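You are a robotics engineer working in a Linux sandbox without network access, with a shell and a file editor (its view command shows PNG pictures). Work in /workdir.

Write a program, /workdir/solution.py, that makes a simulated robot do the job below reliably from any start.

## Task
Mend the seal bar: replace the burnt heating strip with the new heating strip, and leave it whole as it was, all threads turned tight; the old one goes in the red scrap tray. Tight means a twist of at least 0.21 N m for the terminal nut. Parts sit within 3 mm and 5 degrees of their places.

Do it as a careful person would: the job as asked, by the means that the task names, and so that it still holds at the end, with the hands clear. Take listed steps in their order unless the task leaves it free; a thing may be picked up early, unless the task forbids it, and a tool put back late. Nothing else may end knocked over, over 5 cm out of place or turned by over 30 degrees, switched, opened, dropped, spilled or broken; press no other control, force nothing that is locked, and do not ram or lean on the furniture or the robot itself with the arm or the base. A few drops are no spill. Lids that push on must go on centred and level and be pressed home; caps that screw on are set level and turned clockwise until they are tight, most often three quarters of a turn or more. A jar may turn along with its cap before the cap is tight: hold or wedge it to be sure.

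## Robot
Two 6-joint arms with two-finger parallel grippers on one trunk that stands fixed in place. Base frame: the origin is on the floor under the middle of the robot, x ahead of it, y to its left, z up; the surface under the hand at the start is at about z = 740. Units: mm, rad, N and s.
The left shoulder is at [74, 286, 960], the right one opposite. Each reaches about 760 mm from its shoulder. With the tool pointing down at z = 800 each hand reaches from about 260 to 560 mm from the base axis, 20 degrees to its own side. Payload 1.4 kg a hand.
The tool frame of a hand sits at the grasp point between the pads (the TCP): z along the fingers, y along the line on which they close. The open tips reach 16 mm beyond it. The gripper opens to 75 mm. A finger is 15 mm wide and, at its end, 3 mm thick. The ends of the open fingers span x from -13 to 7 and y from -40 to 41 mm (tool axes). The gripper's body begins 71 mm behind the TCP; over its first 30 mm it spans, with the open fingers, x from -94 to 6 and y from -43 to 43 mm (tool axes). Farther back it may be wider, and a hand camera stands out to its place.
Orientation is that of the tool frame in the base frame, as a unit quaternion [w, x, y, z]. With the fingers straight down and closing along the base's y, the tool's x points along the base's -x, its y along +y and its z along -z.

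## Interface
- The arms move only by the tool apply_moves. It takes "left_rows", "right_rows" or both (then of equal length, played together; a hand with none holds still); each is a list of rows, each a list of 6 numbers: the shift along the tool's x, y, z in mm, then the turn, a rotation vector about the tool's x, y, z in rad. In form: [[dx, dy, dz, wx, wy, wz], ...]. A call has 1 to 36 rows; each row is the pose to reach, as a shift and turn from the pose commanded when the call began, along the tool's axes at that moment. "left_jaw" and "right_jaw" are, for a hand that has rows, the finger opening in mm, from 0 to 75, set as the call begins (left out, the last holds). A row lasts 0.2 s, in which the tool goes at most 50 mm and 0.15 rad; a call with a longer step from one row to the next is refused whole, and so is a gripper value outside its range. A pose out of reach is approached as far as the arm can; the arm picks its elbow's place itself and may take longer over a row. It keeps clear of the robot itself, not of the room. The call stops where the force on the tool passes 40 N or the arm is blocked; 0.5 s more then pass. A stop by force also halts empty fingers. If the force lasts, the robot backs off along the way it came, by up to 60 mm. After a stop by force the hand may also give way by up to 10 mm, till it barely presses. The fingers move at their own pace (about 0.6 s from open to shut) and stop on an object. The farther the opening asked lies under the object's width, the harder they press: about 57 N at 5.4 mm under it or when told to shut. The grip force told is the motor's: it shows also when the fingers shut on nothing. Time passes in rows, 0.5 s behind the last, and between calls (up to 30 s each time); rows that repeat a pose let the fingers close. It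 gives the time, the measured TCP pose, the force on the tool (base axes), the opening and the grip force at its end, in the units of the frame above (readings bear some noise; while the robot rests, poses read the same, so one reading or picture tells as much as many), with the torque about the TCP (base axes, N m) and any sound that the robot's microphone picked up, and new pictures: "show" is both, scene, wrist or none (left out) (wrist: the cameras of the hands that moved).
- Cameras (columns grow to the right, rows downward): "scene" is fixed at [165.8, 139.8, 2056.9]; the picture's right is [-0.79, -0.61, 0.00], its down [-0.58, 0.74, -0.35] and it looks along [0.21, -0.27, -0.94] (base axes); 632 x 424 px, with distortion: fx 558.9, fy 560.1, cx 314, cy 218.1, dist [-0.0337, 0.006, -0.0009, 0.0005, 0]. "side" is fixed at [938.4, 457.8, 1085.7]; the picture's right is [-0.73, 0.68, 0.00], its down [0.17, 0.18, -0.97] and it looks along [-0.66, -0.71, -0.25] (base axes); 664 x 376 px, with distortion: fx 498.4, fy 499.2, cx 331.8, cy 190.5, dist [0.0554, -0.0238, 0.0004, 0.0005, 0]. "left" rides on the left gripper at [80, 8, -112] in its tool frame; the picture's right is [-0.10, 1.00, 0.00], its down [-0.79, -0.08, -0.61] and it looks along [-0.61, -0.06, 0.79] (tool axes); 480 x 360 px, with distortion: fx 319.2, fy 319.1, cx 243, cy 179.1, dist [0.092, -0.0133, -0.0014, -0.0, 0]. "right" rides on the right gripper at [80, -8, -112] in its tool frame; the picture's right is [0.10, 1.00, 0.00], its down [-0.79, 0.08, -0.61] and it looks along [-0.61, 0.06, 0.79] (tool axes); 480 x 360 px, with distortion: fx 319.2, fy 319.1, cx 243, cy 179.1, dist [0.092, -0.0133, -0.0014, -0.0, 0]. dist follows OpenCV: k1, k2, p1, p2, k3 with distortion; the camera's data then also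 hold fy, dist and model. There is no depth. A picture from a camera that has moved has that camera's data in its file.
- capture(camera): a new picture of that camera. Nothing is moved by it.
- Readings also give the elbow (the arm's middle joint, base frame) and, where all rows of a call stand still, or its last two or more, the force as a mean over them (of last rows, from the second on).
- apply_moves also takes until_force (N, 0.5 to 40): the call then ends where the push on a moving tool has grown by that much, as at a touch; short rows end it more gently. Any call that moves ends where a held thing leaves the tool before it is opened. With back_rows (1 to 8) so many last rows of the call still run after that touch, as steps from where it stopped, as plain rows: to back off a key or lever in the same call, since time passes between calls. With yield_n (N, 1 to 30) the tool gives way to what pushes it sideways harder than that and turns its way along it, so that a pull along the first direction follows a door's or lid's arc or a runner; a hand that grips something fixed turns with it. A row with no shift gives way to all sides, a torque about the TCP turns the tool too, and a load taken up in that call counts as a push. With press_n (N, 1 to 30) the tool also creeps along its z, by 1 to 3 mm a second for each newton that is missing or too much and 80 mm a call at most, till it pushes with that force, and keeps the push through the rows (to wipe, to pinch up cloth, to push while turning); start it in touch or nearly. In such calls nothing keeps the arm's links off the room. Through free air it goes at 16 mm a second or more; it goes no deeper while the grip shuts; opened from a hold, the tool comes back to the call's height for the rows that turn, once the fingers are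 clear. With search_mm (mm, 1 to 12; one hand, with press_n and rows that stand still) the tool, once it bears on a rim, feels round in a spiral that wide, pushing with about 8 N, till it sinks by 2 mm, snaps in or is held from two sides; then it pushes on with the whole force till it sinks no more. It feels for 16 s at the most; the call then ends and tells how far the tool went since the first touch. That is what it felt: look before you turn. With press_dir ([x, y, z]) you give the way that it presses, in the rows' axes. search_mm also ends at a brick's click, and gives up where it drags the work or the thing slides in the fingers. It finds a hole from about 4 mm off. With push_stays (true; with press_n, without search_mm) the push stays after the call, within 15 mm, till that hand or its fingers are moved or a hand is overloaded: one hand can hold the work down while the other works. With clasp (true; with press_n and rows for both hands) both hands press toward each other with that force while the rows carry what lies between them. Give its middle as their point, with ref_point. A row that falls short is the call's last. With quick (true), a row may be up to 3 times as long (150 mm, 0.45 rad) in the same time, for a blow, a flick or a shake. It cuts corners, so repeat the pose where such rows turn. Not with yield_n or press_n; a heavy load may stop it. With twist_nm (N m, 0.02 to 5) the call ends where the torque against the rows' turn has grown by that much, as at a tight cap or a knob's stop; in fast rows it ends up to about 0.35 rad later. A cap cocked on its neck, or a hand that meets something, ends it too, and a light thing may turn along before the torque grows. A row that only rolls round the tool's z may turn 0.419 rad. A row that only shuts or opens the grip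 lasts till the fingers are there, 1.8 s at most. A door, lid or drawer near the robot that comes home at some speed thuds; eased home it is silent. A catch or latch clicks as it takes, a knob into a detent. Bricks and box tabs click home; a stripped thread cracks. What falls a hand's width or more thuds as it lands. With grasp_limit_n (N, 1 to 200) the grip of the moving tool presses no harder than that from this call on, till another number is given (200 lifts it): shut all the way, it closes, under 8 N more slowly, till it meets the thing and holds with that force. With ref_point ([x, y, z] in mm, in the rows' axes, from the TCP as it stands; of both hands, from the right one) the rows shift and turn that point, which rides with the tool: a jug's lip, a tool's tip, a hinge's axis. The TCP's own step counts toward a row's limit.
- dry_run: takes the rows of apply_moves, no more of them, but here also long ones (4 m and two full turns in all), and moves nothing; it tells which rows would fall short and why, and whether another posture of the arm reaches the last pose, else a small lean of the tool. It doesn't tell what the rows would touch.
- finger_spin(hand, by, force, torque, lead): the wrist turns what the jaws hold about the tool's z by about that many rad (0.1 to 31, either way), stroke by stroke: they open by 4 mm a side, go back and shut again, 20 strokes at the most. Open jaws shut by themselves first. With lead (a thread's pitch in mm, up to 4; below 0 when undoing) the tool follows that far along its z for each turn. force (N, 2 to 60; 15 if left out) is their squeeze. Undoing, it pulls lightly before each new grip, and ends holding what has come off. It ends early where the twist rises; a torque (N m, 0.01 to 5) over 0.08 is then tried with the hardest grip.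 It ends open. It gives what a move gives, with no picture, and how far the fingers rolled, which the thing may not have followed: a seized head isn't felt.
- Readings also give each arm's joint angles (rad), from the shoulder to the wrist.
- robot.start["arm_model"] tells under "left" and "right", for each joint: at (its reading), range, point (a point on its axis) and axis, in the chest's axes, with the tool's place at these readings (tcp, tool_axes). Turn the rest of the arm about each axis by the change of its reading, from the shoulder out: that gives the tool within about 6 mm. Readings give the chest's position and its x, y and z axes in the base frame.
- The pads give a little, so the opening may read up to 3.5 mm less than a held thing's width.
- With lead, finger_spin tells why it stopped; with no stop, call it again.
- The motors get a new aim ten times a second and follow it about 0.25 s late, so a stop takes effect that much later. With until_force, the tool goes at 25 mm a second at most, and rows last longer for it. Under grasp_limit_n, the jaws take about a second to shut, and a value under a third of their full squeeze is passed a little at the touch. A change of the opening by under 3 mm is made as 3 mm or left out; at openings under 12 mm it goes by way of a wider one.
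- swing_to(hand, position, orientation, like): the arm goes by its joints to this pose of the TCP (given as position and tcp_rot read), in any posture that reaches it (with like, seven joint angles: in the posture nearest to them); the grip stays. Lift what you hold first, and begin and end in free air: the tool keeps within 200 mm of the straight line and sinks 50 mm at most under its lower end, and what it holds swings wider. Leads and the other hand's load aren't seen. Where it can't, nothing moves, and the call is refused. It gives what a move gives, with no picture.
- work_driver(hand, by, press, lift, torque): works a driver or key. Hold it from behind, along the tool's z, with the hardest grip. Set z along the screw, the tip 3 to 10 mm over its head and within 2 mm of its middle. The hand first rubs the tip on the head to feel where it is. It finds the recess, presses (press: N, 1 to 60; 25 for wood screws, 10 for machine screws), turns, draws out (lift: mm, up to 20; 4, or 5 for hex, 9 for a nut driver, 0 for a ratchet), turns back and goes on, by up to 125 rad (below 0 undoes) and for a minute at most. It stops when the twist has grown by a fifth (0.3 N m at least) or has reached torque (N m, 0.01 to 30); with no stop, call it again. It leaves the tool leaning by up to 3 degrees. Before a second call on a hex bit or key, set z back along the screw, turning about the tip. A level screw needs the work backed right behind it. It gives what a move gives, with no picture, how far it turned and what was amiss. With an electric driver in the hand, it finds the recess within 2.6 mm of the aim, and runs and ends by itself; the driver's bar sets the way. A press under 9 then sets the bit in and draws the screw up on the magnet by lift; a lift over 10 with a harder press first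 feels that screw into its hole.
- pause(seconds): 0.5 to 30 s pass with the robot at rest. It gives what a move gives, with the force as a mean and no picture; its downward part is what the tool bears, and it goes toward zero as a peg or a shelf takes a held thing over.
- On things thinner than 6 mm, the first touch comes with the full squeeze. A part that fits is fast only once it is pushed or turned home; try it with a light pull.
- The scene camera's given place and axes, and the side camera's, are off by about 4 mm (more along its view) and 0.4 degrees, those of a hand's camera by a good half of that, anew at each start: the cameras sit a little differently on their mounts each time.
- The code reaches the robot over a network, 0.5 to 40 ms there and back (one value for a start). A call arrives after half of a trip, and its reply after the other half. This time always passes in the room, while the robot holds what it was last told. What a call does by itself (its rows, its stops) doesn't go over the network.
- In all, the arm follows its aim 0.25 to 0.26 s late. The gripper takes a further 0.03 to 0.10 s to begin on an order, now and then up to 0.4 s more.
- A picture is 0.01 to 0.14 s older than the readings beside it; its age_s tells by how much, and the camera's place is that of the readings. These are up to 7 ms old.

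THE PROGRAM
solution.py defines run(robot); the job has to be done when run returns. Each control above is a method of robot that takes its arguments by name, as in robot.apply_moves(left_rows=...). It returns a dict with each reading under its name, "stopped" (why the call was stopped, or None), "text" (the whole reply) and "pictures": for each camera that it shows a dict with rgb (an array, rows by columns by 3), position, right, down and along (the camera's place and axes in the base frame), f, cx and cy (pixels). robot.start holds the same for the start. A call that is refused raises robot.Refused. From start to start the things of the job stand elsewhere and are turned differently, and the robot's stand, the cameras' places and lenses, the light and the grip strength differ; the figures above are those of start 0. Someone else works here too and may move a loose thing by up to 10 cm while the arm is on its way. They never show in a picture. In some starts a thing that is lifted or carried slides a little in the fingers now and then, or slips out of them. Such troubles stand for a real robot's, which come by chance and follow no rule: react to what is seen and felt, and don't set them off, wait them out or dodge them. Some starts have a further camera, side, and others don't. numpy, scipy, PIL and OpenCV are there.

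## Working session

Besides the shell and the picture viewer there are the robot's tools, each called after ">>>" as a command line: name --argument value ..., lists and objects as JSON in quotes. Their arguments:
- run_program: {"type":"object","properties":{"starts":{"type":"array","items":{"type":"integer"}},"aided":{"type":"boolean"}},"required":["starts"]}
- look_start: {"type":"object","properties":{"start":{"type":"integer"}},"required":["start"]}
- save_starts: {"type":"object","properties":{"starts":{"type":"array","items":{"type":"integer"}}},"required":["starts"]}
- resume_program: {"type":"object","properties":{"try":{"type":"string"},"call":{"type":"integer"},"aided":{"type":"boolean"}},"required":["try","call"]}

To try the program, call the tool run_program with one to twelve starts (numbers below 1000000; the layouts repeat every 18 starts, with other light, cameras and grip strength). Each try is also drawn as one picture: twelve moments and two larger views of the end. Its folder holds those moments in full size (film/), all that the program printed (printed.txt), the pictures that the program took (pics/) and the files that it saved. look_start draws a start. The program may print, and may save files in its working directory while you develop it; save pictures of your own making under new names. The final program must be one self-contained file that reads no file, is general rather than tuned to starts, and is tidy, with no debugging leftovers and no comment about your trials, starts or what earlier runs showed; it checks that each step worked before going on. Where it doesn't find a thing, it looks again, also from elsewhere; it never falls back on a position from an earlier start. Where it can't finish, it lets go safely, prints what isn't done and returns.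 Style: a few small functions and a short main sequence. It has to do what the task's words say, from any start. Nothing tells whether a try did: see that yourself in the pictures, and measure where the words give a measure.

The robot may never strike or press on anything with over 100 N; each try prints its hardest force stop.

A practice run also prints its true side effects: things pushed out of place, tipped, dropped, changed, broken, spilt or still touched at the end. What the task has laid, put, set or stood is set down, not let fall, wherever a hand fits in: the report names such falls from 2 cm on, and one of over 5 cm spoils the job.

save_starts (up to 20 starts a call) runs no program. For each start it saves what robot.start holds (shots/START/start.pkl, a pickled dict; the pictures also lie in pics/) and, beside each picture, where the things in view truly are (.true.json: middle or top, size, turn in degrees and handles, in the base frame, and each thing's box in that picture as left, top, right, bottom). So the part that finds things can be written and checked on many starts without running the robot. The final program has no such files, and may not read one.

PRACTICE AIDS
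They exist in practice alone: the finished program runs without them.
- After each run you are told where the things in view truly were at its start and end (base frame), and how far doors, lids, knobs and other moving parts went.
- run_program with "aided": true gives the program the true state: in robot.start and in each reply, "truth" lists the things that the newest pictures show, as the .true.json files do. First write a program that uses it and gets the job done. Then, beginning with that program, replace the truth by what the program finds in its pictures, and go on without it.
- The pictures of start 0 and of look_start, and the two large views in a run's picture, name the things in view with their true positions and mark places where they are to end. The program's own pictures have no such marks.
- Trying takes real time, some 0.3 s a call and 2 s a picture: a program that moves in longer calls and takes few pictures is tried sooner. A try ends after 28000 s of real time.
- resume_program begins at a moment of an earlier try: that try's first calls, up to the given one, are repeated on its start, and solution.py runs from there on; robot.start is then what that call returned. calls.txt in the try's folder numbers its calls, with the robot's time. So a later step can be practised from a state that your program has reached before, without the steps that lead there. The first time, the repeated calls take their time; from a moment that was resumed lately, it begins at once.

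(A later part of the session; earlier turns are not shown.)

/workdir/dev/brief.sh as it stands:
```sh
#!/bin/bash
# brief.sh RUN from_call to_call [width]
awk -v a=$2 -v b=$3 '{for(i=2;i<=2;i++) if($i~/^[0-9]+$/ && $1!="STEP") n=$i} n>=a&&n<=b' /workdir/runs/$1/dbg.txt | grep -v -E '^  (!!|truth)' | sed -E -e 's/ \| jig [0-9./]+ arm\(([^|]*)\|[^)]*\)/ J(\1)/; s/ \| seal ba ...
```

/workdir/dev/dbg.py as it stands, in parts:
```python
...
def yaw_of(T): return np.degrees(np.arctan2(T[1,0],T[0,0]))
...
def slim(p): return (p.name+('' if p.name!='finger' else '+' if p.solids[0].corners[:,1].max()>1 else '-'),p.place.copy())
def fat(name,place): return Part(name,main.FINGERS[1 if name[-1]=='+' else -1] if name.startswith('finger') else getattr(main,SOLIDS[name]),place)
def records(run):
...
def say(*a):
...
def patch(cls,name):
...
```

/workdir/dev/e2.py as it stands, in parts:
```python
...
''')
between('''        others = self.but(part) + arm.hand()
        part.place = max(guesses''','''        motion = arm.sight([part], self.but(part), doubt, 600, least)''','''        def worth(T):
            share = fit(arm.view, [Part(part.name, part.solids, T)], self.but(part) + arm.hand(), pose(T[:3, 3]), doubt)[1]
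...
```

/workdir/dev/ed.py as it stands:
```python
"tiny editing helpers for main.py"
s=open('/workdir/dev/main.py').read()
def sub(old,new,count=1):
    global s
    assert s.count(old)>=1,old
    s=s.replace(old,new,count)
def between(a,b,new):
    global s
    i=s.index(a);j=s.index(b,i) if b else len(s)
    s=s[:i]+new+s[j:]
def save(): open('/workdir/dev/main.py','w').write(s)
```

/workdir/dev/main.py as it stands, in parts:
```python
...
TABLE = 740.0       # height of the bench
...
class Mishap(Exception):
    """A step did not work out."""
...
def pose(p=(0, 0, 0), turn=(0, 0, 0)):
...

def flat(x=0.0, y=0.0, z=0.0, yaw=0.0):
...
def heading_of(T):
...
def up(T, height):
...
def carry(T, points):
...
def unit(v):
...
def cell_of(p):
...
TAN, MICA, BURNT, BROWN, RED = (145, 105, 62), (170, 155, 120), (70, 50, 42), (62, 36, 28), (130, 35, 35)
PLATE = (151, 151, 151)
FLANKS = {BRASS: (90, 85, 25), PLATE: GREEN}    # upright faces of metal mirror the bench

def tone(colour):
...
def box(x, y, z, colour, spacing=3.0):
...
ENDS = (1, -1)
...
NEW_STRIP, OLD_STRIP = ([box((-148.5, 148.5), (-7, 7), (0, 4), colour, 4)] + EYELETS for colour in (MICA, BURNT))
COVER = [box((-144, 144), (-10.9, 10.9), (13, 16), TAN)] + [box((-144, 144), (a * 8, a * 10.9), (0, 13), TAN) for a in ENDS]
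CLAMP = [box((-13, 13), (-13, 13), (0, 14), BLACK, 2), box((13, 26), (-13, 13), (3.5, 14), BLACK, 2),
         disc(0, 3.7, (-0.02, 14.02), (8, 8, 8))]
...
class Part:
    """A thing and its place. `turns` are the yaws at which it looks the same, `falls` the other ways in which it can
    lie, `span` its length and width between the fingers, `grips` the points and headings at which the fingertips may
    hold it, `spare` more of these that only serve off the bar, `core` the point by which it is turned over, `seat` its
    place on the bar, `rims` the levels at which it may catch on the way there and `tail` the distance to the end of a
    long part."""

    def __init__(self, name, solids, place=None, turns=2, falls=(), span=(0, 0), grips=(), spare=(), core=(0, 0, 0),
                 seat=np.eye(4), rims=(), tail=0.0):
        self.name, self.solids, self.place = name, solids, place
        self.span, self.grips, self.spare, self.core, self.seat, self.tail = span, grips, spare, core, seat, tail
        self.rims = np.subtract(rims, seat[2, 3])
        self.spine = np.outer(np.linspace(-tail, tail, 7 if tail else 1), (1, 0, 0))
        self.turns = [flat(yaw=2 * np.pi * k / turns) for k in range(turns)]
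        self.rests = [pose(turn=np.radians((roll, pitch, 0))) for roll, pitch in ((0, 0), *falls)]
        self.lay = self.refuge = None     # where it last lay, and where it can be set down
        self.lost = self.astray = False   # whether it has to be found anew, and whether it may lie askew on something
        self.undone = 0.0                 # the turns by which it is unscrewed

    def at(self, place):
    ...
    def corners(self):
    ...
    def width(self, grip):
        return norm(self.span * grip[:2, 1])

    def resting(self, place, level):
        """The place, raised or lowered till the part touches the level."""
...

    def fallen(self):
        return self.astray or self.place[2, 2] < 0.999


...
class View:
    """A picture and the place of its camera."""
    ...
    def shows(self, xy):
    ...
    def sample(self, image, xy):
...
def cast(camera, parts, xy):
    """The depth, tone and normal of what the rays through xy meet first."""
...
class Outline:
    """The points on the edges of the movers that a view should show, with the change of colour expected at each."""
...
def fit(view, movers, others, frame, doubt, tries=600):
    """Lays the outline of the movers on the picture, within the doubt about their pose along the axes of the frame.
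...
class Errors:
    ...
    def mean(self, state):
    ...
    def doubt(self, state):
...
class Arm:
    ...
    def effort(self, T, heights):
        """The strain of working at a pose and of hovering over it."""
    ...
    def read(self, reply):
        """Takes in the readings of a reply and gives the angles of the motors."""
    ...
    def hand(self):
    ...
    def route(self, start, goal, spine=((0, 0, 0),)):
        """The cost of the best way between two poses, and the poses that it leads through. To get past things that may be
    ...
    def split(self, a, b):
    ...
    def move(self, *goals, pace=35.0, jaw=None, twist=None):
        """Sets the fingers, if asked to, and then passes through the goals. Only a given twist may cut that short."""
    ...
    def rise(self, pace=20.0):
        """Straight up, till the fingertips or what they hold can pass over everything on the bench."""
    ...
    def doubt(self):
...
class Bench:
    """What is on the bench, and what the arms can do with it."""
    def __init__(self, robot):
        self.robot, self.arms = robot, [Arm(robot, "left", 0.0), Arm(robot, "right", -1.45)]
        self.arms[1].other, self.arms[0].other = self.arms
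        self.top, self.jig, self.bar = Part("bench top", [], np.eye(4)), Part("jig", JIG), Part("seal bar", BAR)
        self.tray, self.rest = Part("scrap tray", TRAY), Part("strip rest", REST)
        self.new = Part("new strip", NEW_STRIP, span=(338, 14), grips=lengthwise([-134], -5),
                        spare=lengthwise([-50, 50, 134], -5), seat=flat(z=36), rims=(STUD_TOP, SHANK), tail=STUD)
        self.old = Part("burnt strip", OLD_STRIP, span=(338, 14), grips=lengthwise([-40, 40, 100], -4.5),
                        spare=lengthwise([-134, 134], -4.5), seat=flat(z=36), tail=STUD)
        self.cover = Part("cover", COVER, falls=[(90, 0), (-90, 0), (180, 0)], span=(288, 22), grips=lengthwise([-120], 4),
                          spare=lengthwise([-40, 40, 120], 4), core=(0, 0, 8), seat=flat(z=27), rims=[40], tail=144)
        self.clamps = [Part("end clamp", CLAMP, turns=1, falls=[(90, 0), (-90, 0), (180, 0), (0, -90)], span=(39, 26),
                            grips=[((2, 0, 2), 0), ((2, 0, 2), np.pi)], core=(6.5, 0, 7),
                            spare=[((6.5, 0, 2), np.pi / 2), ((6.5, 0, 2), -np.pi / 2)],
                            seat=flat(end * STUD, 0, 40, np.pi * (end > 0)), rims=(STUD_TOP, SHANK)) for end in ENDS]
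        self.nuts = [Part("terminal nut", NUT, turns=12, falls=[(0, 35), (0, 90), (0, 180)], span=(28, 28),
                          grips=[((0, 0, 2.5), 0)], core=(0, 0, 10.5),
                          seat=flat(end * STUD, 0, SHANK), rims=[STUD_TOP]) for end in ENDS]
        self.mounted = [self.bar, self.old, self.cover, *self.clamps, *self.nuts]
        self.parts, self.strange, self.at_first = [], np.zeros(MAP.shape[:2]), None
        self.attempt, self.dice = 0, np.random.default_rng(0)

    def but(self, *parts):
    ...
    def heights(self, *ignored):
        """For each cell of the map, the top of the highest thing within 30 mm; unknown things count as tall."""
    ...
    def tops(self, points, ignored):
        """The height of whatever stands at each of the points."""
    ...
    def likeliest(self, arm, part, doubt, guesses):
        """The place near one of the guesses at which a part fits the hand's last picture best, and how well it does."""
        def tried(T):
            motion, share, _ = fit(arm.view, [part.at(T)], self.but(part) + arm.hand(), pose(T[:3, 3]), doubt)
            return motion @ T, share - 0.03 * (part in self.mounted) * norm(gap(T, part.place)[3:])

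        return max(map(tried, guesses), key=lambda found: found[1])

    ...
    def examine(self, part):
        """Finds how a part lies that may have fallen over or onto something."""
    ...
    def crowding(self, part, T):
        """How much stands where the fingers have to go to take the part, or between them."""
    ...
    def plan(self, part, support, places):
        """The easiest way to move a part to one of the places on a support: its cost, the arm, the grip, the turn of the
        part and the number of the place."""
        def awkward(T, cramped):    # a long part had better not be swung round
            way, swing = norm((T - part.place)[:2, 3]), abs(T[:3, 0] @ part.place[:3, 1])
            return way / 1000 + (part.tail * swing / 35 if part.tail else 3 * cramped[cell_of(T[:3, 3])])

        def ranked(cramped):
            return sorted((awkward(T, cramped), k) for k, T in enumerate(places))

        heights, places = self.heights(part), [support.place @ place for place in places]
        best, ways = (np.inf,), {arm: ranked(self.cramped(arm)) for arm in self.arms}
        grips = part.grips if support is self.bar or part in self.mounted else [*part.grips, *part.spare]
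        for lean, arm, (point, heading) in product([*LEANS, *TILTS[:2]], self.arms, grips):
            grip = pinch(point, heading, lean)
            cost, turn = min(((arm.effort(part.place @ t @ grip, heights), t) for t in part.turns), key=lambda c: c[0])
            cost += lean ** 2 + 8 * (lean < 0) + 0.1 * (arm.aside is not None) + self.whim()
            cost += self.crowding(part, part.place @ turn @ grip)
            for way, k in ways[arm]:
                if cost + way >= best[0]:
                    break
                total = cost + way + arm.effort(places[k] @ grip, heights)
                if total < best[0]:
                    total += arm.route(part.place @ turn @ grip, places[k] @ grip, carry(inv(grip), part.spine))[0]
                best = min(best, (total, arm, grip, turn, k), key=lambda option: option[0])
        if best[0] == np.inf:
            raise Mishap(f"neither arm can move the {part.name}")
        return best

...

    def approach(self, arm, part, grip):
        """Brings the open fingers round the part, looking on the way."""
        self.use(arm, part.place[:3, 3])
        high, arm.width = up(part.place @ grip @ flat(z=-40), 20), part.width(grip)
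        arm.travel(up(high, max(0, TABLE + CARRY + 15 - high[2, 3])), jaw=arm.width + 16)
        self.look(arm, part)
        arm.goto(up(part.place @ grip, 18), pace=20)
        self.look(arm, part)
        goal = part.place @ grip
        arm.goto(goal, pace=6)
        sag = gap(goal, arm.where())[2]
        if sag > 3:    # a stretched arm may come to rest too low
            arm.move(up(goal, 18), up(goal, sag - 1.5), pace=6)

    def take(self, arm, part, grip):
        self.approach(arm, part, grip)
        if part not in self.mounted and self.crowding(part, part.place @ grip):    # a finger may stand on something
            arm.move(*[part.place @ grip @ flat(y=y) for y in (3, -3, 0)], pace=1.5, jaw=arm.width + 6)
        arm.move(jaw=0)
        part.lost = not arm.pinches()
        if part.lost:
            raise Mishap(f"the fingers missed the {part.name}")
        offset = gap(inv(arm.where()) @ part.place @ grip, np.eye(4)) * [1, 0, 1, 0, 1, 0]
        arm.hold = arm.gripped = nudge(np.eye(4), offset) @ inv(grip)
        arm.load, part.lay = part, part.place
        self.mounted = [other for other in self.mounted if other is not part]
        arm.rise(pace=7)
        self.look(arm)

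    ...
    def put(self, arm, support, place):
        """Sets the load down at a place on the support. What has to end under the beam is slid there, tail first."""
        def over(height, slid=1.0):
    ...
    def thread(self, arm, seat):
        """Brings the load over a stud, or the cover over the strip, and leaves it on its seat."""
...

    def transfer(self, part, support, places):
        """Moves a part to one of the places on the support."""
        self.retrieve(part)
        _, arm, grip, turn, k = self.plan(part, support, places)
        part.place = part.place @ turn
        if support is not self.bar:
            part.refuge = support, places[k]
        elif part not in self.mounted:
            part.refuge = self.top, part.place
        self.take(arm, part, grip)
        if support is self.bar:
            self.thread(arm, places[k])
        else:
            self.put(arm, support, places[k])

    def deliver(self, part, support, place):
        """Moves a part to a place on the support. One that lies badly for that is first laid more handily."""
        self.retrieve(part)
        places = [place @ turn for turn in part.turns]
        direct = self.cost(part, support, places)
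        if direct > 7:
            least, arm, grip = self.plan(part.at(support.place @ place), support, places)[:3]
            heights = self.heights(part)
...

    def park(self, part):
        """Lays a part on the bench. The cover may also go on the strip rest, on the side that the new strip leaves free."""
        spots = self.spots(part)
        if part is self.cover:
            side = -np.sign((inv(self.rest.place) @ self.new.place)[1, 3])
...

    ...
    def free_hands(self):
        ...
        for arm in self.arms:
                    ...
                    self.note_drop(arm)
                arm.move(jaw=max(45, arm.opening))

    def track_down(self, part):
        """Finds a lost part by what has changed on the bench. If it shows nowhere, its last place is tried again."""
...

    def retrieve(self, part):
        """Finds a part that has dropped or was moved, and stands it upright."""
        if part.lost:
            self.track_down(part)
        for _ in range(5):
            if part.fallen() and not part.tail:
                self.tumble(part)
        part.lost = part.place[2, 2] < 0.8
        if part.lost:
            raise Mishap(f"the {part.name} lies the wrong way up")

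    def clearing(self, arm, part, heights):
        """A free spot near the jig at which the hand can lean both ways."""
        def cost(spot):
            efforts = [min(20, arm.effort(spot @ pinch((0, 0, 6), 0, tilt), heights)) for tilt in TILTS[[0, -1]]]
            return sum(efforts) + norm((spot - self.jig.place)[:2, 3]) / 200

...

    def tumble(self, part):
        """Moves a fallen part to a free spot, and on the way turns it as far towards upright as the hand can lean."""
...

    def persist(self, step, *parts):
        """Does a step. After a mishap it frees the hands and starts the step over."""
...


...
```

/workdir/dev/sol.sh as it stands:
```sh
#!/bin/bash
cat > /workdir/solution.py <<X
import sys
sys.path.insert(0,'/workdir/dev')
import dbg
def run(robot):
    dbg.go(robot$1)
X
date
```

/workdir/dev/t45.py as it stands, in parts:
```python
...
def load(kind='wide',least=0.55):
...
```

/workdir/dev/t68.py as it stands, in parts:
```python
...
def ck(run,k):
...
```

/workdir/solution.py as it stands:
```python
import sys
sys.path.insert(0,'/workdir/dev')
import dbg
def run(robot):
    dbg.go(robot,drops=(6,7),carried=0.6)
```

```bash
cd /workdir/runs/061_start589; ls pics/*scene.png | tail -12 | tr '\n' ' '; ../../dev/brief.sh 061_start589 325 360 170 | tail -32; python ../../dev/mont.py ../../view/m589.jpg 3 520 ov_212.jpg ov_265.jpg $(ls pics/*scene.png | tail -1)
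```

```text
pics/258_scene.png pics/270_scene.png pics/290_scene.png pics/311_scene.png pics/321_scene.png pics/324_scene.png pics/340_scene.png pics/352_scene.png pics/370_scene.png pics/395_scene.png pics/397_scene.png pics/399_scene.png  move 328 r F [2.3 0.8 5.6] M 0.00 jaw 44.9
 changes 331 burnt strip 0.62 [330. 8.] -8 | 0.41 [360. 5.] -8 | 0.40 [ 372. -115.] 49 | 0.39 [ 351. -139.] 49
 look 334 J(0.3 -1.7 0.6)
 pin 334 | burnt str 0.37 0.2 -0.1 -0.0 0.0° pitch -0.4 [329.8 15.1 743.1] yaw -8 z-axis [ -3 -30 95] astray {U23} {U37} [([317,5,742],173,0)]
 look 337 J(0.4 -0.3 -0.9)
 pin 337 | burnt str 0.65 4.7 -4.1 0.0 -0.9° [333.9 15.5 740. ] yaw -9 z-axis [ 0 0 100] {U74} {U68} [([317,5,742],173,0)]
 plan 0.7s cost 14.8 left lean 0 grip [-41.2 0. 10.2] to [ 326.8 -104.8 745. ] -131
 plan 1.7s cost 0.2 right lean 12 grip [37. 0. 9.9] to [ 326.8 -104.8 745. ] 49
 MISHAP 337 neither arm can move the burnt strip plan<cost<deliver<scrap<persist
 plan 0.4s cost 13.8 right lean 0 grip [98.8 0. 10.2] to [ 326.8 -104.8 745. ] 49
 look 342 J(0.0 0.4 0.1)| burnt str 0.62 -4.2 -2.6 0.0 -0.2°
 look 344 J(-0.4 0.2 -0.4)| burnt str 0.61 0.1 -0.8 0.0 -0.1°
 move 345 r (-0.9 -1.1 8.5|-0.4 0.5 -0) F [-2.8 -1.2 3.7] M 0.02 jaw 29.5
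 move 346 r (-0.9 2.5 8.4|0.8 0.3 0.1) F [-3. -3. 3.3] M 0.00 jaw 19.7
 move 347 r F [-3.3 -2.5 3.7] M 0.03 jaw 12.7
 move 348 r (1.9 -1.2 -5.4|-0.6 -0.7 -0) F [ 1.1 -0.1 -2.8] M 0.00 jaw 12.7
 look 349 J(-0.2 -0.1 -1)| load 0.16/0.32/0.17/0.32/0.06/0.06(-0.0 0.0 0.0|0.0 0.0 0)
 MISHAP 352 the scrap tray is not seen at its place pin<look<put
 look 352 J(-0.2 0.8 0.4)| scrap tra 0.07
 search scrap tray 0.34 [224.4 11.6 740. ] 45.0 | 0.33 [201.9 -10.9 740. ] 45.0 | 0.34 [247. 34. 740.] 44.9 | 0.25 [192.1 -43.1 740. ] 50.6
 search scrap tray 0.32 [224.4 11.6 740. ] 45.0 | 0.31 [202. -11. 740.] 45.0 | 0.33 [247. 34. 740.] 45.0 | 0.23 [192.3 -43.2 740. ] 50.9
 search scrap tray 0.34 [224.4 11.6 740. ] 45.0 | 0.33 [201.9 -11. 740. ] 45.0 | 0.34 [247. 34. 740.] 44.9 | 0.25 [192.1 -43.1 740. ] 50.5
 MISHAP 359 the scrap tray is not to be seen find<free_hands<persist
 MISHAP 359 giving up after 8 attempts persist
Traceback (most recent call last):
 File "/workdir/dev/dbg.py",line 171,in go
 B.persist(step,*parts)
 ~~~~~~~~~^^^^^^^^^^^^^
 File "/workdir/dev/main.py",line 1472,in persist
 raise Mishap(f"giving up after {ATTEMPTS} attempts")
main.Mishap: giving up after 8 attempts
```

View /workdir/view/m589.jpg

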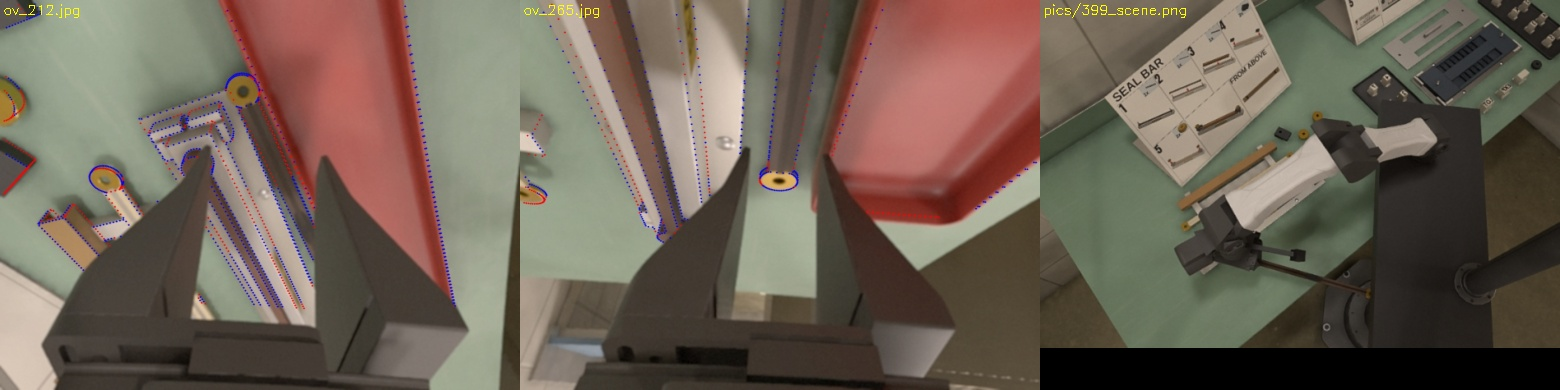

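```bash
cd /workdir/runs/061_start589; ../../dev/brief.sh 061_start589 260 273 170 | tail -14; python - <<'E'
import pickle
for l in pickle.load(open('log.pkl','rb')):
    if 262<=l['n']<=273:
        r=l['r'];print(l['n'],l['call'],r.get('right_position'),r.get('right_ft_force'),r.get('right_opening'),[(t['name'][:9],t.get('centre'),t.get('tilt')) for t in r.get('truth',[]) if 'red scrap' in t['name']] if r.get('pictures') else '')
E
python ../../dev/mont.py ../../view/m589.jpg 2 632 pics/290_scene.png pics/311_scene.png
```

```text
 look 260 J(-0.3 0.5 -0.4)
 pin 260 | burnt str 0.55 0.0 0.0 0.0 -0.0° [ 392.4 -119.4 744. ] yaw 48 z-axis [ 0 0 100] {U55} {U55} [([384,-120,744],-132,2)]
 plan 1.3s cost 6.1 right lean 12 grip [131. 0. 9.9] to [ 326.8 -104.8 745. ] 49
 plan 1.5s cost 6.2 right lean 22 grip [95.6 0. 9.6] to [ 326.8 -104.8 745. ] 49
 look 263 J(-0.1 0.1 0.5)| burnt str 0.50 0.7 -0.6 -0.0 -0.0°
 look 265 J(-0.3 0.5 1)| burnt str 0.49 -0.6 -0.6 0.0 -0.0°
 move 266 r (10.9 9.4 27.1|2.3 -2.2 0) F [-4.6 -2.9 14.4] M 0.10 jaw 29.8
 move 267 r (12.4 12.0 28.0|2.9 -2.5 0.1) F [ 0.2 0.4 10.3] M 0.03 jaw 19.9
 move 268 r F [1.4 0.4 3.4] M 0.01 jaw 0.0
 MISHAP 268 the fingers missed the burnt strip take<transfer<deliver<scrap<persist
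 move 269 r F [-1.7 -0.3 2.2] M -0.01 jaw 45.4
 changes 272 burnt strip 0.54 [330. 8.] -3 | 0.46 [ 375. -112.] 49 | 0.44 [ 486. -268.] 42 | 0.43 [ 354. -136.] 49
262 apply_moves [433.8, -56.0, 847.2] [-5.1, -2.3, -1.3] 29.8 
263 capture None None None [('red scrap', [316.0, -110.0, 752.0], 0)]
264 apply_moves [448.4, -39.7, 785.7] [-5.1, -3.4, 5.8] 29.8 
265 capture None None None [('red scrap', [322.0, -104.0, 752.0], 0)]
266 apply_moves [456.7, -36.2, 784.1] [-4.6, -2.9, 14.4] 29.8 
267 apply_moves [456.8, -31.6, 785.2] [0.2, 0.4, 10.3] 19.9 
268 apply_moves [456.7, -27.8, 786.1] [1.4, 0.4, 3.4] 0.0 
269 apply_moves [445.0, -38.7, 762.4] [-1.7, -0.3, 2.2] 45.4 
270 apply_moves [443.3, -40.3, 845.1] [-1.6, -0.5, -1.5] 45.4 
271 apply_moves [68.7, -499.1, 997.2] [0.1, 3.1, -2.2] 45.4 
272 capture None None None []
273 apply_moves [199.3, -186.1, 1002.5] [-0.4, -1.3, -1.2] 45.4 
```

View /workdir/view/m589.jpg

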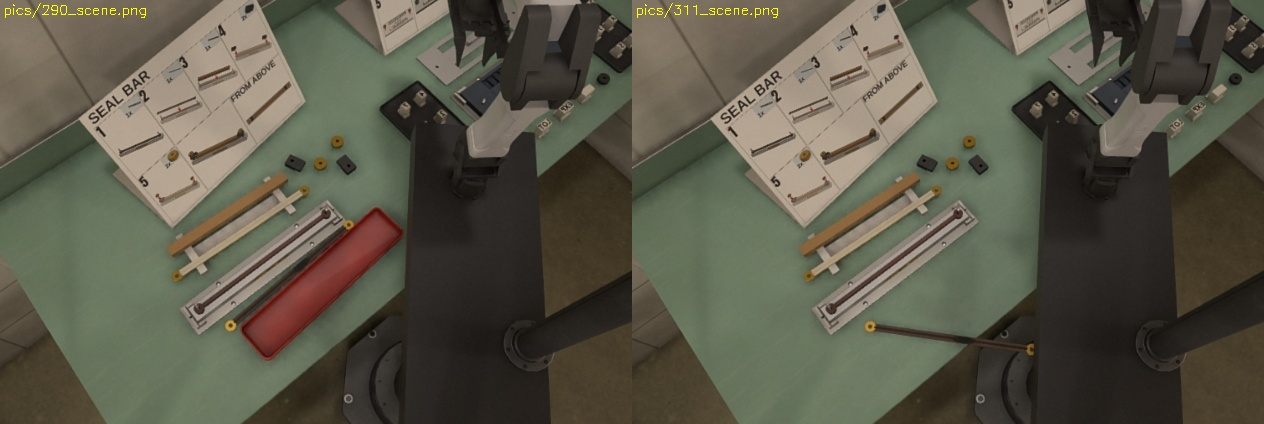

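```bash
cd /workdir/runs; n=0; for r in 0[3-6]*_start*; do [ -f $r/dbg.txt ] || continue; grep -q "^STEP 0" $r/dbg.txt && grep -q "^STEP 9" $r/dbg.txt && n=$((n+1)); awk -v r=$r '/^STEP/{k=$2;d=0} /DROP/{d=1} /MISHAP/&&/left the/&&!d{print r,"step",k,$2,$NF; d=1}' $r/dbg.txt; done | cut -c1-90; for r in 0[3-6]*_start*; do [ -f $r/dbg.txt ] && grep -q "^STEP 0" $r/dbg.txt && grep -q "^STEP 9" $r/dbg.txt && echo ${r#*start}; done | sort -u | wc -l
```

```text
031_start51 step 4 128 move<goto<put<transfer<park
037_start65 step 8 198 move<rise<take
037_start78 step 13 330 move<rise<take
037_start78 step 15 444 move<rise<take
037_start82 step 8 198 move<rise<take
042_start0 step 1 50 move<stroke<unscrew
042_start1 step 7 230 move<take
043_start108 step 1 61 move<goto<put
043_start112 step 12 716 move<stroke<unscrew
043_start112 step 13 823 move<take
043_start123 step 1 69 move<goto<put
043_start132 step 1 103 move<goto<put
044_start143 step 13 373 move<rise<take
044_start145 step 1 64 move<rise<take
044_start154 step 1 87 move<goto<put
047_start4504 step 3 139 move<rise<take
047_start9009 step 11 323 move<rise<take
048_start20000 step 1 66 move<goto<put
048_start20000 step 5 391 move<goto<put
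048_start20004 step 1 95 move<goto<put
052_start425 step 13 428 move<rise<take
053_start509 step 5 191 move<rise<take
053_start509 step 7 241 move<goto<thread
053_start514 step 2 132 move<rise<take
054_start549 step 7 218 move<rise<take
108
```

```bash
cd /workdir/dev; cat t51.py | head -12; cat > t88.py <<'E'
"collect the cover pins with truth"
from dbg import *
import re,glob,os
out=[]
for d in sorted(sum((glob.glob('/workdir/runs/%s_*'%a) for a in sys.argv[2:]),[])):
    run=os.path.basename(d)
    if not os.path.exists(d+'/dbg.txt'): continue
    pins={int(m) for m in re.findall(r'pin (\d+) +\| cover',open(d+'/dbg.txt').read())}
    if not pins: continue
    got={}
    for f in records(run):
        if f['n'] in pins and f['movers'][0].name=='cover':
            t=[t for t in f['truth'] or [] if 'cover' in t['name']]
            if t: got[f['n']]=dict(run=run,n=f['n'],pic=f['view'].pic,place=f['view'].place,cover=f['movers'][0].place,others=[slim(p) for p in f['others']],truth=t[0])
    out+=got.values();print(run,[(n,g['truth']['tilt']) for n,g in got.items()])
print(out[0]['truth'])
pickle.dump(out,open(sys.argv[1],'wb'))
E
python t88.py /tmp/covers56.pkl 056 | sed 's/, /,/g' | cut -c1-330
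```

```text
import sys,pickle,time,glob
sys.path.insert(0,'/workdir/dev')
import dbg,main
from dbg import *
import importlib.util
np.set_printoptions(precision=2)
def load(run,k=0):
    f=sorted(glob.glob(f'/workdir/runs/{run}/ck_*.pkl'),key=lambda s:int(s.split('ck_')[1][:-4]))[k]
    return pickle.load(open(f,'rb'))[1]
if __name__=='__main__':
    dbg.OUT=sys.stdout
    B=load('040_start114')
056_start558 [(301,0),(303,0)]
056_start559 [(209,90),(212,90),(220,90),(222,90),(228,90),(230,90),(243,90),(245,90),(260,90),(262,90),(269,90),(272,90)]
056_start560 [(198,11),(200,11),(323,178),(325,178),(333,178),(336,178),(431,180),(433,180),(471,180),(474,180)]
056_start563 [(202,169),(204,169),(320,180),(322,180),(330,180),(332,180),(343,180),(346,180),(353,180),(356,180),(365,180),(368,180),(422,90),(425,90),(434,90),(437,90)]
056_start564 [(228,0),(230,0),(343,90),(345,90),(353,90),(355,90),(361,90),(363,90),(369,90),(371,90),(377,90),(379,90),(385,90),(387,90),(393,90),(395,90)]
056_start570 [(202,46),(204,46),(212,46),(214,46),(220,46),(222,46),(224,46),(227,46),(234,46),(236,46),(242,46),(244,46),(246,46),(253,46),(255,46),(261,46),(263,46),(269,46),(271,46),(277,46),(279,46)]
056_start571 []
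056_start572 [(195,11),(197,11),(212,1),(214,1),(331,4),(333,4)]
056_start573 [(200,0),(202,0),(314,0),(316,0)]
056_start574 [(350,180),(352,180),(360,180),(362,180),(370,180),(373,180),(380,180),(382,180),(486,169),(489,169)]
{'name': 'non-stick cover','centre': [522.0,-247.0,762.0],'size': [288.0,22.0,16.0],'yaw': -129.0,'tilt': 0,'foot_top_z': [754.0,769.0]}
```

```bash
cd /workdir/dev; cat > t89.py <<'E'
"classify the cover's rest"
from dbg import *
import dbg
from multiprocessing import Pool
dbg.OUT=open('/dev/null','w');dbg.R=type('X',(),dict(n=0))
main.FLANKS[TAN]=tuple(np.multiply(TAN,0.7))
SH=tuple(np.multiply(TAN,0.5))
BODY=[box((-144, 144), (-10.9, 10.9), (13, 16), TAN)] + [box((-144, 144), (a * 8, a * 10.9), (0, 13), TAN) for a in ENDS]
LIN=BODY+[box((-143.9,143.9),(-8,8),(12.98,13),SH,0)]+[box((-143.9,143.9),(a*7.98,a*8),(0.02,13),SH,0) for a in ENDS]
B=Bench(type('X',(),dict(start=pickle.load(open('/workdir/shots/0/start.pkl','rb')))))
def shading(view,part,others):
    pts=np.random.default_rng(0).uniform((-144,-11,0),(144,11,16),(4000,3))
    c=carry(inv(view.place)@part.place,pts);xy=c[:,:2]/c[:,2:];xy=xy[view.shows(xy)&(c[:,2]>30)]
    d,t,_=cast(view.place,[part],xy);ok=d<cast(view.place,others,xy)[0]
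    if ok.sum()<50: return 0
    a=t[ok].mean(1);b=tone(view.sample(view.rgb,xy[None,ok])[0]).mean(1);a=a-a.mean();b=b-b.mean()
    return a@b/(norm(a)*norm(b)+0.002*len(a))
def one(g):
    view=View(g['pic'],g['place']);others=[fat(*p) for p in g['others']];part=B.cover;part.place=g['cover'];res=[]
    B.parts=[p for p in others if p.name[:4] not in('fing','palm')]+[part];B.mounted=[]
    below = B.tops(carry(part.place, np.concatenate([solid.edges[:, 0] for solid in BODY])), part)
    levels = np.unique(np.percentile(below, (10, 60, 97), method="nearest").round())
    middle = flat(*carry(part.place, part.core)[:2], 0, heading_of(part.place))
    for m,solids in enumerate((BODY,LIN)):
        part.solids=solids
        for k,rest in enumerate(part.rests):
            for z in levels:
                for astray in ([0,1] if levels.max()>TABLE else [0]):
                    T=part.resting(middle@rest@pose(-np.array(part.core)),z);part.astray=astray;part.place=T
                    mo,share,_=fit(view,[part.at(T)],others,pose(T[:3,3]),B.doubt(part,7));P=part.at(mo@T)
                    res.append(dict(m=m,k=k,astray=astray,share=share,W=Outline(view,[P],others).weight.sum(),r=shading(view,Part('c',LIN,P.place),others),tilt=np.degrees(np.arccos(np.clip(P.place[2,2],-1,1))),c=carry(P.place,part.core),low=P.corners()[:,2].min()))
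    FITS.clear()
    return dict(run=g['run'],n=g['n'],truth=g['truth'],res=res)
if __name__=='__main__':
    G=[g for g in pickle.load(open(sys.argv[1],'rb')) if g['run'][-3:] not in ('570',)]
    with Pool(2) as p: pickle.dump(p.map(one,G),open(sys.argv[1]+'.res','wb'))
E
cat > t90.py <<'E'
import pickle,sys,numpy as np
R=sum((pickle.load(open(f+'.res','rb')) for f in sys.argv[1:]),[])
def cls(t): return 'USD'[int((t+45)//90)]
print(' '*22,''.join(cls(r['truth']['tilt'])+' '*(r['run']!=s['run']) for r,s in zip(R,R[1:]+R[:1])))
for m in 0,1:
  for name,f in dict(share=lambda x:x['share'],ev=lambda x:(x['share']-.45)*x['W']/150,r2=lambda x:x['share']+.2*x['r'],r4=lambda x:x['share']+.4*x['r'],r8=lambda x:x['share']+.8*x['r']).items():
    out='';ok=0
    for r,s in zip(R,R[1:]+R[:1]):
        b=max([x for x in r['res'] if x['m']==m and x['low']>735],key=lambda x:f(x)-.08*x['astray']);good=cls(b['tilt'])==cls(r['truth']['tilt']);ok+=good
        out+=('.' if good else cls(b['tilt']))+' '*(r['run']!=s['run'])
    print('%d %-16s %3d'%(m,name,ok),out)
E
time python t89.py /tmp/covers56.pkl; python t90.py /tmp/covers56.pkl
```

```text
                       UU SSSSSSSSSSSS UUDDDDDDDD DDDDDDDDDDDDSSSS UUSSSSSSSSSSSSSS UUUUUU UUUU DDDDDDDDDD 
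0 share             45 .. .U...U...U.. .SUSUUUUSU SSUUUUU.U.SU.U.. ................ ...... .... ..UUUUUSUS 
0 ev                58 .. U..U.....U.. ....UU.UUU ...U......SU.U.. ................ ...... .D.. ..U.SSU..S 
0 r2                50 .. .U.......U.. ..US.USUSS UUS.S.S....S.UUU ................ ...... .... ..UUSSUSUS 
0 r4                55 .. .U.......U.. ......S.SS UUS.S......S.UUU ................ ...... .... ..UUSSUSUS 
0 r8                56 .. .U.......... ......S.SS UUS.S......S.UUU ................ ...... .... U.UUSSU.US 
1 share             48 .. .U.......U.. .SUUUUUUSU SSUUUUU.U.UU.U.. ................ ...... .... ..U.U.USUS 
1 ev                65 .. D..U.....U.. ........UU ..........S..U.. ................ ...... .... ....S..UUS 
1 r2                59 .. .U.......U.. ........SS UU.........SUUUU ................ ...... .... ..UU..USUS 
1 r4                58 .. .U.......U.. ......S.SS UU.........SUUUU ................ ...... .... ..SU..USUS 
1 r8                59 .. .U.......... ......S.SS UU..........UUUU .......U........ ...... .... ..SU..USUS 
real	5m29.499s
user	10m47.066s
sys	0m1.136s
```

```bash
cd /workdir/dev; cp /tmp/covers56.pkl /tmp/coversB.pkl; sed -e '/^main.FLANKS/d' -e 's/enumerate((BODY,LIN))/enumerate((SHORT,LIN))/' -e 's/^B=Bench/SHORT=BODY+[box((-130,130),(-8,8),(12.98,13),SH,0)]+[box((-130,130),(a*7.98,a*8),(0.02,13),SH,0) for a in ENDS]\nB=Bench/' t89.py > t89b.py; time python t89b.py /tmp/coversB.pkl
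sed -i "s/^  for name,f in dict(.*/  for name,f in dict(ev=lambda x:(x['share']-.45)*x['W']\/150,ev3=lambda x:(x['share']-.3)*x['W']\/150,p3=lambda x:x['share']*(x['W']\/150)**.3,p5=lambda x:x['share']*(x['W']\/150)**.5,p7=lambda x:x['share']*(x['W']\/150)**.7,p5r=lambda x:x['share']*(x['W']\/150)**.5+.2*x['r']).items():/" t90.py; python t90.py /tmp/covers56.pkl | tail -6;  python t90.py /tmp/coversB.pkl
```

```text
1 ev                65 .. D..U.....U.. ........UU ..........S..U.. ................ ...... .... ....S..UUS 
1 ev3               64 .. D..U.....UUU .......... ..........S..U.. ................ D..... .D.. ....S...US 
1 p3                66 .. D........U.. ........UU .S........S..U.. ................ ...... .... ....S...US 
1 p5                66 .. D..U.....U.. .......... ..........S..U.. ................ D..... .D.. ....S...US 
1 p7                61 .. ..DUD....UUD .......... ..........SS.U.. ................ D..... DD.. ....S...US 
1 p5r               65 .. D..U.....U.. .......... .S........S..U.U ................ ...... .... ..S.S...US 
                       UU SSSSSSSSSSSS UUDDDDDDDD DDDDDDDDDDDDSSSS UUSSSSSSSSSSSSSS UUUUUU UUUU DDDDDDDDDD 
0 ev                63 .. ......UU.U.. ....U...UU .............U.U ................ ...... .... ..S.S..UUS 
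0 ev3               64 .. ......UU.U.. .S........ .............U.U ................ D..... .D.. ..S.S...US 
0 p3                66 .. .......U.U.. .........U S............U.U ................ ...... .... ..S.S...US 
0 p5                64 .. ......UU.U.. .S........ .............U.U ................ D..... .D.. ..S.S...US 
0 p7                62 .. ......UU.U.. .D........ .............U.. ................ D..S.. DD.. ..S.SS..US 
0 p5r               64 .. ......UU.... .S........ .S...........U.. ................ ...S.. .... ..S.SSS.US 
1 ev                61 .. .U....UU.U.. ....U...UU .S...........U.U ................ ...... .... ..S.S..UUS 
1 ev3               63 .. .U....UU.U.. .......... .............U.U ................ D..S.. .D.. ..S.S...US 
1 p3                64 .. .U.....U.U.. ....U....U .S...........U.U ................ ...... .... ..S.S...US 
1 p5                63 .. .U....UU.U.. .S........ .............U.U ................ ...... .D.. ..S.SS..US 
1 p7                62 .. .U....UU.U.. .D........ .............U.. ................ D..S.. .D.. ..S.SS..US 
1 p5r               62 .. .U....UU.... .S........ SS...........U.. ................ ...S.. .... ..S.SSS.US 
real	5m17.410s
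user	10m23.574s
sys	0m1.288s
```

```bash
cd /workdir/dev; cp main.py main_061.py; python - <<'E'
from ed import *
sub("""COVER = [box((-144, 144), (-10.9, 10.9), (13, 16), TAN)] + [box((-144, 144), (a * 8, a * 10.9), (0, 13), TAN) for a in ENDS]
""","""COVER = [box((-144, 144), (-10.9, 10.9), (13, 16), TAN), box((-130, 130), (-8, 8), (12.98, 13), SHADE, 0)] + [
    box((-x, x), np.multiply(a, y), *rest) for a in ENDS
    for x, y, *rest in ((144, (8, 10.9), (0, 13), TAN), (130, (7.98, 8), (0.02, 13), SHADE, 0))]
""")
sub("PLATE = (151, 151, 151)\n","PLATE, SHADE = (151, 151, 151), (72, 52, 31)\n")
sub("`span` its length and width between the fingers,","`span` its three sizes between the fingers,")
sub("span=(0, 0), grips","span=(), grips")
sub("span=(338, 14)","span=(338, 14, 4)",2);sub("span=(288, 22)","span=(288, 22, 16)");sub("span=(39, 26)","span=(39, 26, 14)");sub("span=(28, 28)","span=(28, 28, 16)")
sub("self.span * grip[:2, 1]","self.span * grip[:3, 1]")
sub("""    def fallen(self):""",'''    def upright(self):
        """The place that the part would have if it had not rolled over."""
        rest = max(self.rests, key=lambda rest: rest[2, :3] @ self.place[2, :3])
        return self.place @ inv(self.resting(pose(self.core) @ rest @ inv(pose(self.core)), 0))

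    def fallen(self):''')
sub("""            return motion @ T, share - 0.03""","""            if part.tail:    # the more edges a guess explains, the better
                share *= (Outline(arm.view, [part.at(motion @ T)], others).weight.sum() / 150) ** 0.3
            share *= (motion @ T)[2, 3] > TABLE - 4
            return motion @ T, share - 0.03""")
sub("fit(arm.view, [part.at(T)], self.but(part) + arm.hand(), pose(T[:3, 3]), doubt)","fit(arm.view, [part.at(T)], others, pose(T[:3, 3]), doubt)")
sub("""        return max(map(tried, guesses)""","""        others = self.but(part) + arm.hand()
        return max(map(tried, guesses)""")
sub("""        heights, places = self.heights(part), [support.place @ place for place in places]
""","""        heights, start, places = self.heights(part), part.upright(), [support.place @ place for place in places]
""")
sub("arm.effort(part.place @ t @ grip, heights), t)","arm.effort(start @ t @ grip, heights), t)")
sub("self.crowding(part, part.place @ turn @ grip)","self.crowding(part, start @ turn @ grip)")
sub("arm.route(part.place @ turn @ grip,","arm.route(start @ turn @ grip,")
sub('''    def approach(self, arm, part, grip):
        """Brings the open fingers round the part, looking on the way."""''','''    def approach(self, arm, part, grip, margin=16):
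        """Brings the fingers to the part, looking on the way. They are open by a margin more than its width."""''')
sub("high[2, 3])), jaw=arm.width + 16)","high[2, 3])), jaw=arm.width + margin)")
sub("""            arm.move(up(goal, 18), up(goal, sag - 1.5), pace=6)
""","""            arm.move(up(goal, 18), up(goal, sag - 1.5), pace=6)
        if sag < -15:
            arm.rise()
            raise Mishap(f"the fingers do not get down to the {part.name}")
""")
sub("""        self.approach(arm, part, grip)
        if part not in self.mounted and self.crowding(part, part.place @ grip):    # a finger may stand on something
            arm.move(*[part.place @ grip @ flat(y=y) for y in (3, -3, 0)], pace=1.5, jaw=arm.width + 6)
""","""        self.approach(arm, part, grip, 10 if part.tail and self.crowding(part, part.place @ grip) > 1 else 16)
""")
between('    def transfer(self','    def deliver(self','''    def transfer(self, part, support, places):
        """Moves a part to one of the places on the support. Gives the arm and its grip."""
        if part.tail and part not in self.mounted:
            self.drag_clear(part, *self.plan(part, support, places)[1:4])
        _, arm, grip, turn, k = self.plan(part, support, places)
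        part.place = part.place @ turn
        stance = inv(part.upright()) @ part.place
        if support is not self.bar:
            part.refuge = support, places[k] @ stance
        elif part not in self.mounted:
            part.refuge = self.top, part.place
        self.take(arm, part, inv(stance) @ grip)
        if support is self.bar:
            self.thread(arm, places[k])
        else:
            self.put(arm, *part.refuge)
        return arm, grip

''')
sub("""        spots = self.spots(part)
        if part is self.cover:""","""        self.retrieve(part)
        spots = self.spots(part)
        if part is self.cover:""")
sub("arm.move(jaw=max(45, arm.opening))","arm.move(jaw=min(arm.opening + 14, 55))")
sub("""                self.tumble(part)
""","""                self.tumble(part)
            elif part.fallen() and part is self.cover:
                self.roll(part)
""")
sub("""    def persist(self""",'''    def rub(self, arm, part, grip, way):
        """Presses the shut fingertips on top of a part, draws them through some shifts from a grip and finds it anew."""
        T = pose(way[0]) @ part.upright() @ grip
        tip = carry(T, [(0, 0, 14.7)])
        grip = inv(part.place) @ up(T, self.tops(tip, None)[0] - 3 - tip[0, 2])
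        self.approach(arm, part, grip, -part.width(grip))
        part.lost = True
        arm.move(*[pose(shift - way[0]) @ part.place @ grip for shift in way[1:]], pace=5)
        part.place = flat(*way[-1][:2]) @ part.place
        self.track_down(part)

    def drag_clear(self, part, arm, grip, turn):
        """Draws a long part out of a gap in which the fingers would not get round it."""
        def cost(shift):
            line = np.concatenate([spine + share * shift for share in (0.5, 1)])
            blocked = (self.tops(line, part) > line[:, 2] + 2) | self.strange[cell_of(line)]
            T = pose(shift) @ part.upright() @ grip
            return self.crowding(part, T) + arm.effort(T, heights) + shift.any() * (0.5 + norm(shift) / 200 + blocked.sum() / 4)

        part.place, heights = part.place @ turn, self.heights(part)
        spine = carry(part.upright(), np.linspace(part.spine[0], part.spine[-1], 30))
        if self.crowding(part, part.upright() @ grip) > 1:
            ways = [flat(yaw=heading_of(part.place) + k * np.pi / 8)[:3, 0] for k in range(16)]
            shift = min((length * way for length in (0, 15, 30, 55, 85, 120) for way in ways), key=cost)
            if shift.any():
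                self.rub(arm, part, grip, np.array([(0, 0, 0), (0, 0, -3), shift + 5 * unit(shift) - (0, 0, 3)]))

    def roll(self, cover):
        """Lays the fallen cover on a free spot. Unless it is upright there, it is rolled on by a quarter turn."""
        arm, grip = self.transfer(cover, self.top, self.spots(cover))
        self.examine(cover)
        if cover.fallen():
            side = unit(cover.place[:3, :3] @ (0, 1, -1) * (1, 1, 0))
            edge = norm(cover.span * (side @ cover.place[:3, :3])) / 2 - 1.5
            self.rub(arm, cover, grip, [side * (edge + s) - (0, 0, min(s * s / 35, 10)) for s in range(0, 28, 3)])

    def persist(self''')
save()
E
cat >> dbg.py <<'E'
@patch(Bench,'rub')
def _(old,B,A,part,grip,way):
    say('  drag',R.n,A.side,part.name,np.array(way[0]),np.array(way[-1]));return old(B,A,part,grip,way)
E
cat dry.py | head -60
```

```text
"""kinematic dry run; usage dry.py seed run-globs"""
import sys,pickle,glob,os,time
sys.path.insert(0,'/workdir/dev')
import importlib.util
import leaf as LF, t68, t82
import numpy as np
from multiprocessing import Pool
import main
spec=importlib.util.spec_from_file_location('pure','/workdir/dev/main.py');pure=importlib.util.module_from_spec(spec);spec.loader.exec_module(pure)
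from main import *
def sim(arg):
    run,seed=arg
    B=t82.fresh(run);L=t82.leaf(run);rng=np.random.default_rng(seed);t0=time.time()
    old=t68.ck(run,9) or t68.ck(run,3)
    for A,O in zip(B.arms,old.arms): A.errors=O.errors;A.__class__=pure.Arm
    B.__class__=pure.Bench
    res={};info=[];S=dict(k=0)
    def send(A,aims,**o):
        for a,b in zip([A.q]+aims,aims):
            if np.abs(a-b).max()<0.02 and b is not aims[-1]: continue
            T=A.chain(b)[0];T=nudge(T,A.errors.mean(A.state(b)));ex=[]
            if A.load:
                c=np.concatenate([s.corners for s in A.load.solids]);ex=[(T@A.hold,[(c.min(0),c.max(0))])]
            res[S['k']]=min(res.get(S['k'],200),LF.clearance(T,L,ex))
        A.aim=A.q=aims[-1];A.opening=A.width or 40;A.place_load()
    P=pure.Bench;pure.Arm.send=send;pure.Arm.led=lambda A,p:p
    P.look=lambda *a:True;P.descend=lambda B,A,seat,floor:A.move(B.poised(A,seat,floor,far=0));P.centre=lambda *a:None
    P.check_far_end=lambda B,part:B.peer(part,[(part.tail-10,0,0)]);P.find=lambda *a:None
    def turn(B,nut,way):
        A,g=B.face(nut,way);B.stroke(A,nut,g);info.append('%s%.0f/%d'%(A.side[0],np.degrees(np.arccos(-g[0][2,2])),len(g)))
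    P.unscrew=lambda B,nut,t:turn(B,nut,1);P.tighten=lambda B,nut,c:turn(B,nut,-1)
    if not hasattr(P,'plan0'): P.plan0=P.plan;P.take0=P.take;pure.Arm.travel0=pure.Arm.travel
    def plan(B,*a):
        S['plan']=r=B.plan0(*a);S['to']=a[1].place@a[2][r[4]] if a[1] is B.top else None;return r
    def take(B,A,part,g):
        info.append('%s%.0f:%.1f'%(A.side[0],np.degrees(np.arcsin(-g[2,0])),S['plan'][0])+('(%d,%d)'%tuple(S['to'][:2,3]) if S['to'] is not None else ''));B.take0(A,part,g)
    def travel(A,goal,**o):
        c,via=A.route(A.where(),goal,*([carry(A.hold,A.load.spine)] if A.load else []))
        if len(via): info.append('^' if A.load else '~')
        A.travel0(goal,**o)
    P.plan,P.take,pure.Arm.travel=plan,take,travel
    for k,(name,step,*parts) in enumerate(pure.steps_of(B)):
        S['k']=k
        if not k: continue
        if seed and k in (7,8,9,10,11,13):
            part=parts[0];free=B.heights(part)==TABLE
            for t in range(100 if not part.tail or part.place[2,3]<745 else 0):
                a=rng.uniform(0,6.3);d=rng.uniform(50,100);Q=flat(d*np.cos(a),d*np.sin(a))@part.place@flat(yaw=rng.uniform(-.4,.4))
                if free[cell_of(carry(Q,part.spine))].all(): part.place=Q;info.append('@%d,%d'%tuple(Q[:2,3]));break
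        if seed and k==7: info.clear()
        try: step(*parts)
        except pure.Mishap as e: info.append('X%d %s'%(k,e));break
    return 'L%2d %s %2.0fs min %3d (s%d) %s'%(int(run.split('start')[1])%18,run[9:],time.time()-t0,min(res.values()),min(res,key=res.get),' '.join(info))
if __name__=='__main__':
    runs=[os.path.basename(d) for a in sys.argv[2:] for d in sorted(glob.glob('/workdir/runs/%s'%a)) if len(glob.glob(d+'/ck_*'))>2]
    if len(sys.argv)==2:
        by={}
        for d in sorted(glob.glob('/workdir/runs/04[478]_*')+glob.glob('/workdir/runs/05*')):
            if len(glob.glob(d+'/ck_*'))>=9: by[int(d.split('start')[1])%18]=os.path.basename(d)
        runs=[by[k] for k in sorted(by)]
```

```bash
cd /workdir/dev; cat > t91.py <<'E'
from t68 import *
def one(run):
    B=ck(run,8);c=B.cover;c.place=c.resting(c.place@pose(turn=(np.pi/2,0,0)),c.place[2,3]);S=B.spots(c)
    try: r=B.plan(c,B.top,S);o='%.1f %s %s %.0f'%(r[0],r[1].side,S[r[4]][:2,3],yaw_of(S[r[4]]))
    except Mishap: o='X'
    return '%2d %d %s'%(int(run.split('start')[1])%18,len(S),o)
by={}
for d in sorted(glob.glob('/workdir/runs/05[3-6]*')+glob.glob('/workdir/runs/061*')):
    if len(glob.glob(d+'/ck_*'))>=9: by[int(d.split('start')[1])%18]=os.path.basename(d)
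with Pool(2) as p: print(' | '.join(p.map(one,[by[k] for k in sorted(by)])))
E
python t91.py
```

```text
 0 72 X |  1 18 9.8 right [ 240. -340.] -67 |  2 24 X |  3 60 38.1 right [570.  20.] -23 |  4 90 1.7 right [ 270. -490.] 45 |  5 340 2.2 right [ 510. -190.] 0 |  6 114 0.9 right [ 300. -340.] -67 |  7 42 4.0 right [ 300. -610.] 0 |  8 48 16.6 right [ 240. -340.] -67 |  9 48 0.2 right [ 390. -610.] 0 | 10 258 0.6 left [600. 200.] -23 | 11 100 39.6 right [ 240. -370.] -67 | 12 278 0.0 right [ 510. -370.] -23 | 14 188 1.2 right [ 390. -400.] 45 | 15 62 0.6 right [ 300. -490.] -67 | 16 100 14.1 right [ 690. -190.] -45
```

```bash
cd /workdir/dev; python - <<'E'
from ed import *
between('    def retrieve(self','    def clearing(self','''    def retrieve(self, part):
        """Finds a part that has dropped, was moved or keeps giving trouble, and stands it upright. For that, the cover
        has to wait till the strip rest is free."""
        if part.lost or self.attempt > 1 and part not in self.mounted:
            self.track_down(part)
        if part is self.cover and self.new not in self.mounted:
            return
        for _ in range(5):
            if part.fallen() and len(part.rests) > 1:
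                (self.roll if part.tail else self.tumble)(part)
        part.lost = part.place[2, 2] < 0.8
        if part.lost:
            raise Mishap(f"the {part.name} lies the wrong way up")

''')
sub('''        """Lays the fallen cover on a free spot. Unless it is upright there, it is rolled on by a quarter turn."""
        arm, grip = self.transfer(cover, self.top, self.spots(cover))''','''        """Lays the fallen cover on the strip rest. Unless it is upright there, it is rolled on by a quarter turn."""
        arm, grip = self.transfer(cover, self.rest, [up(turn, 14) for turn in cover.turns])''')
save()
E
./sol.sh ",drops=(5,6,7,8),carried=0.7,until=9"
```

```text
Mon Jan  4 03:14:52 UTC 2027
```

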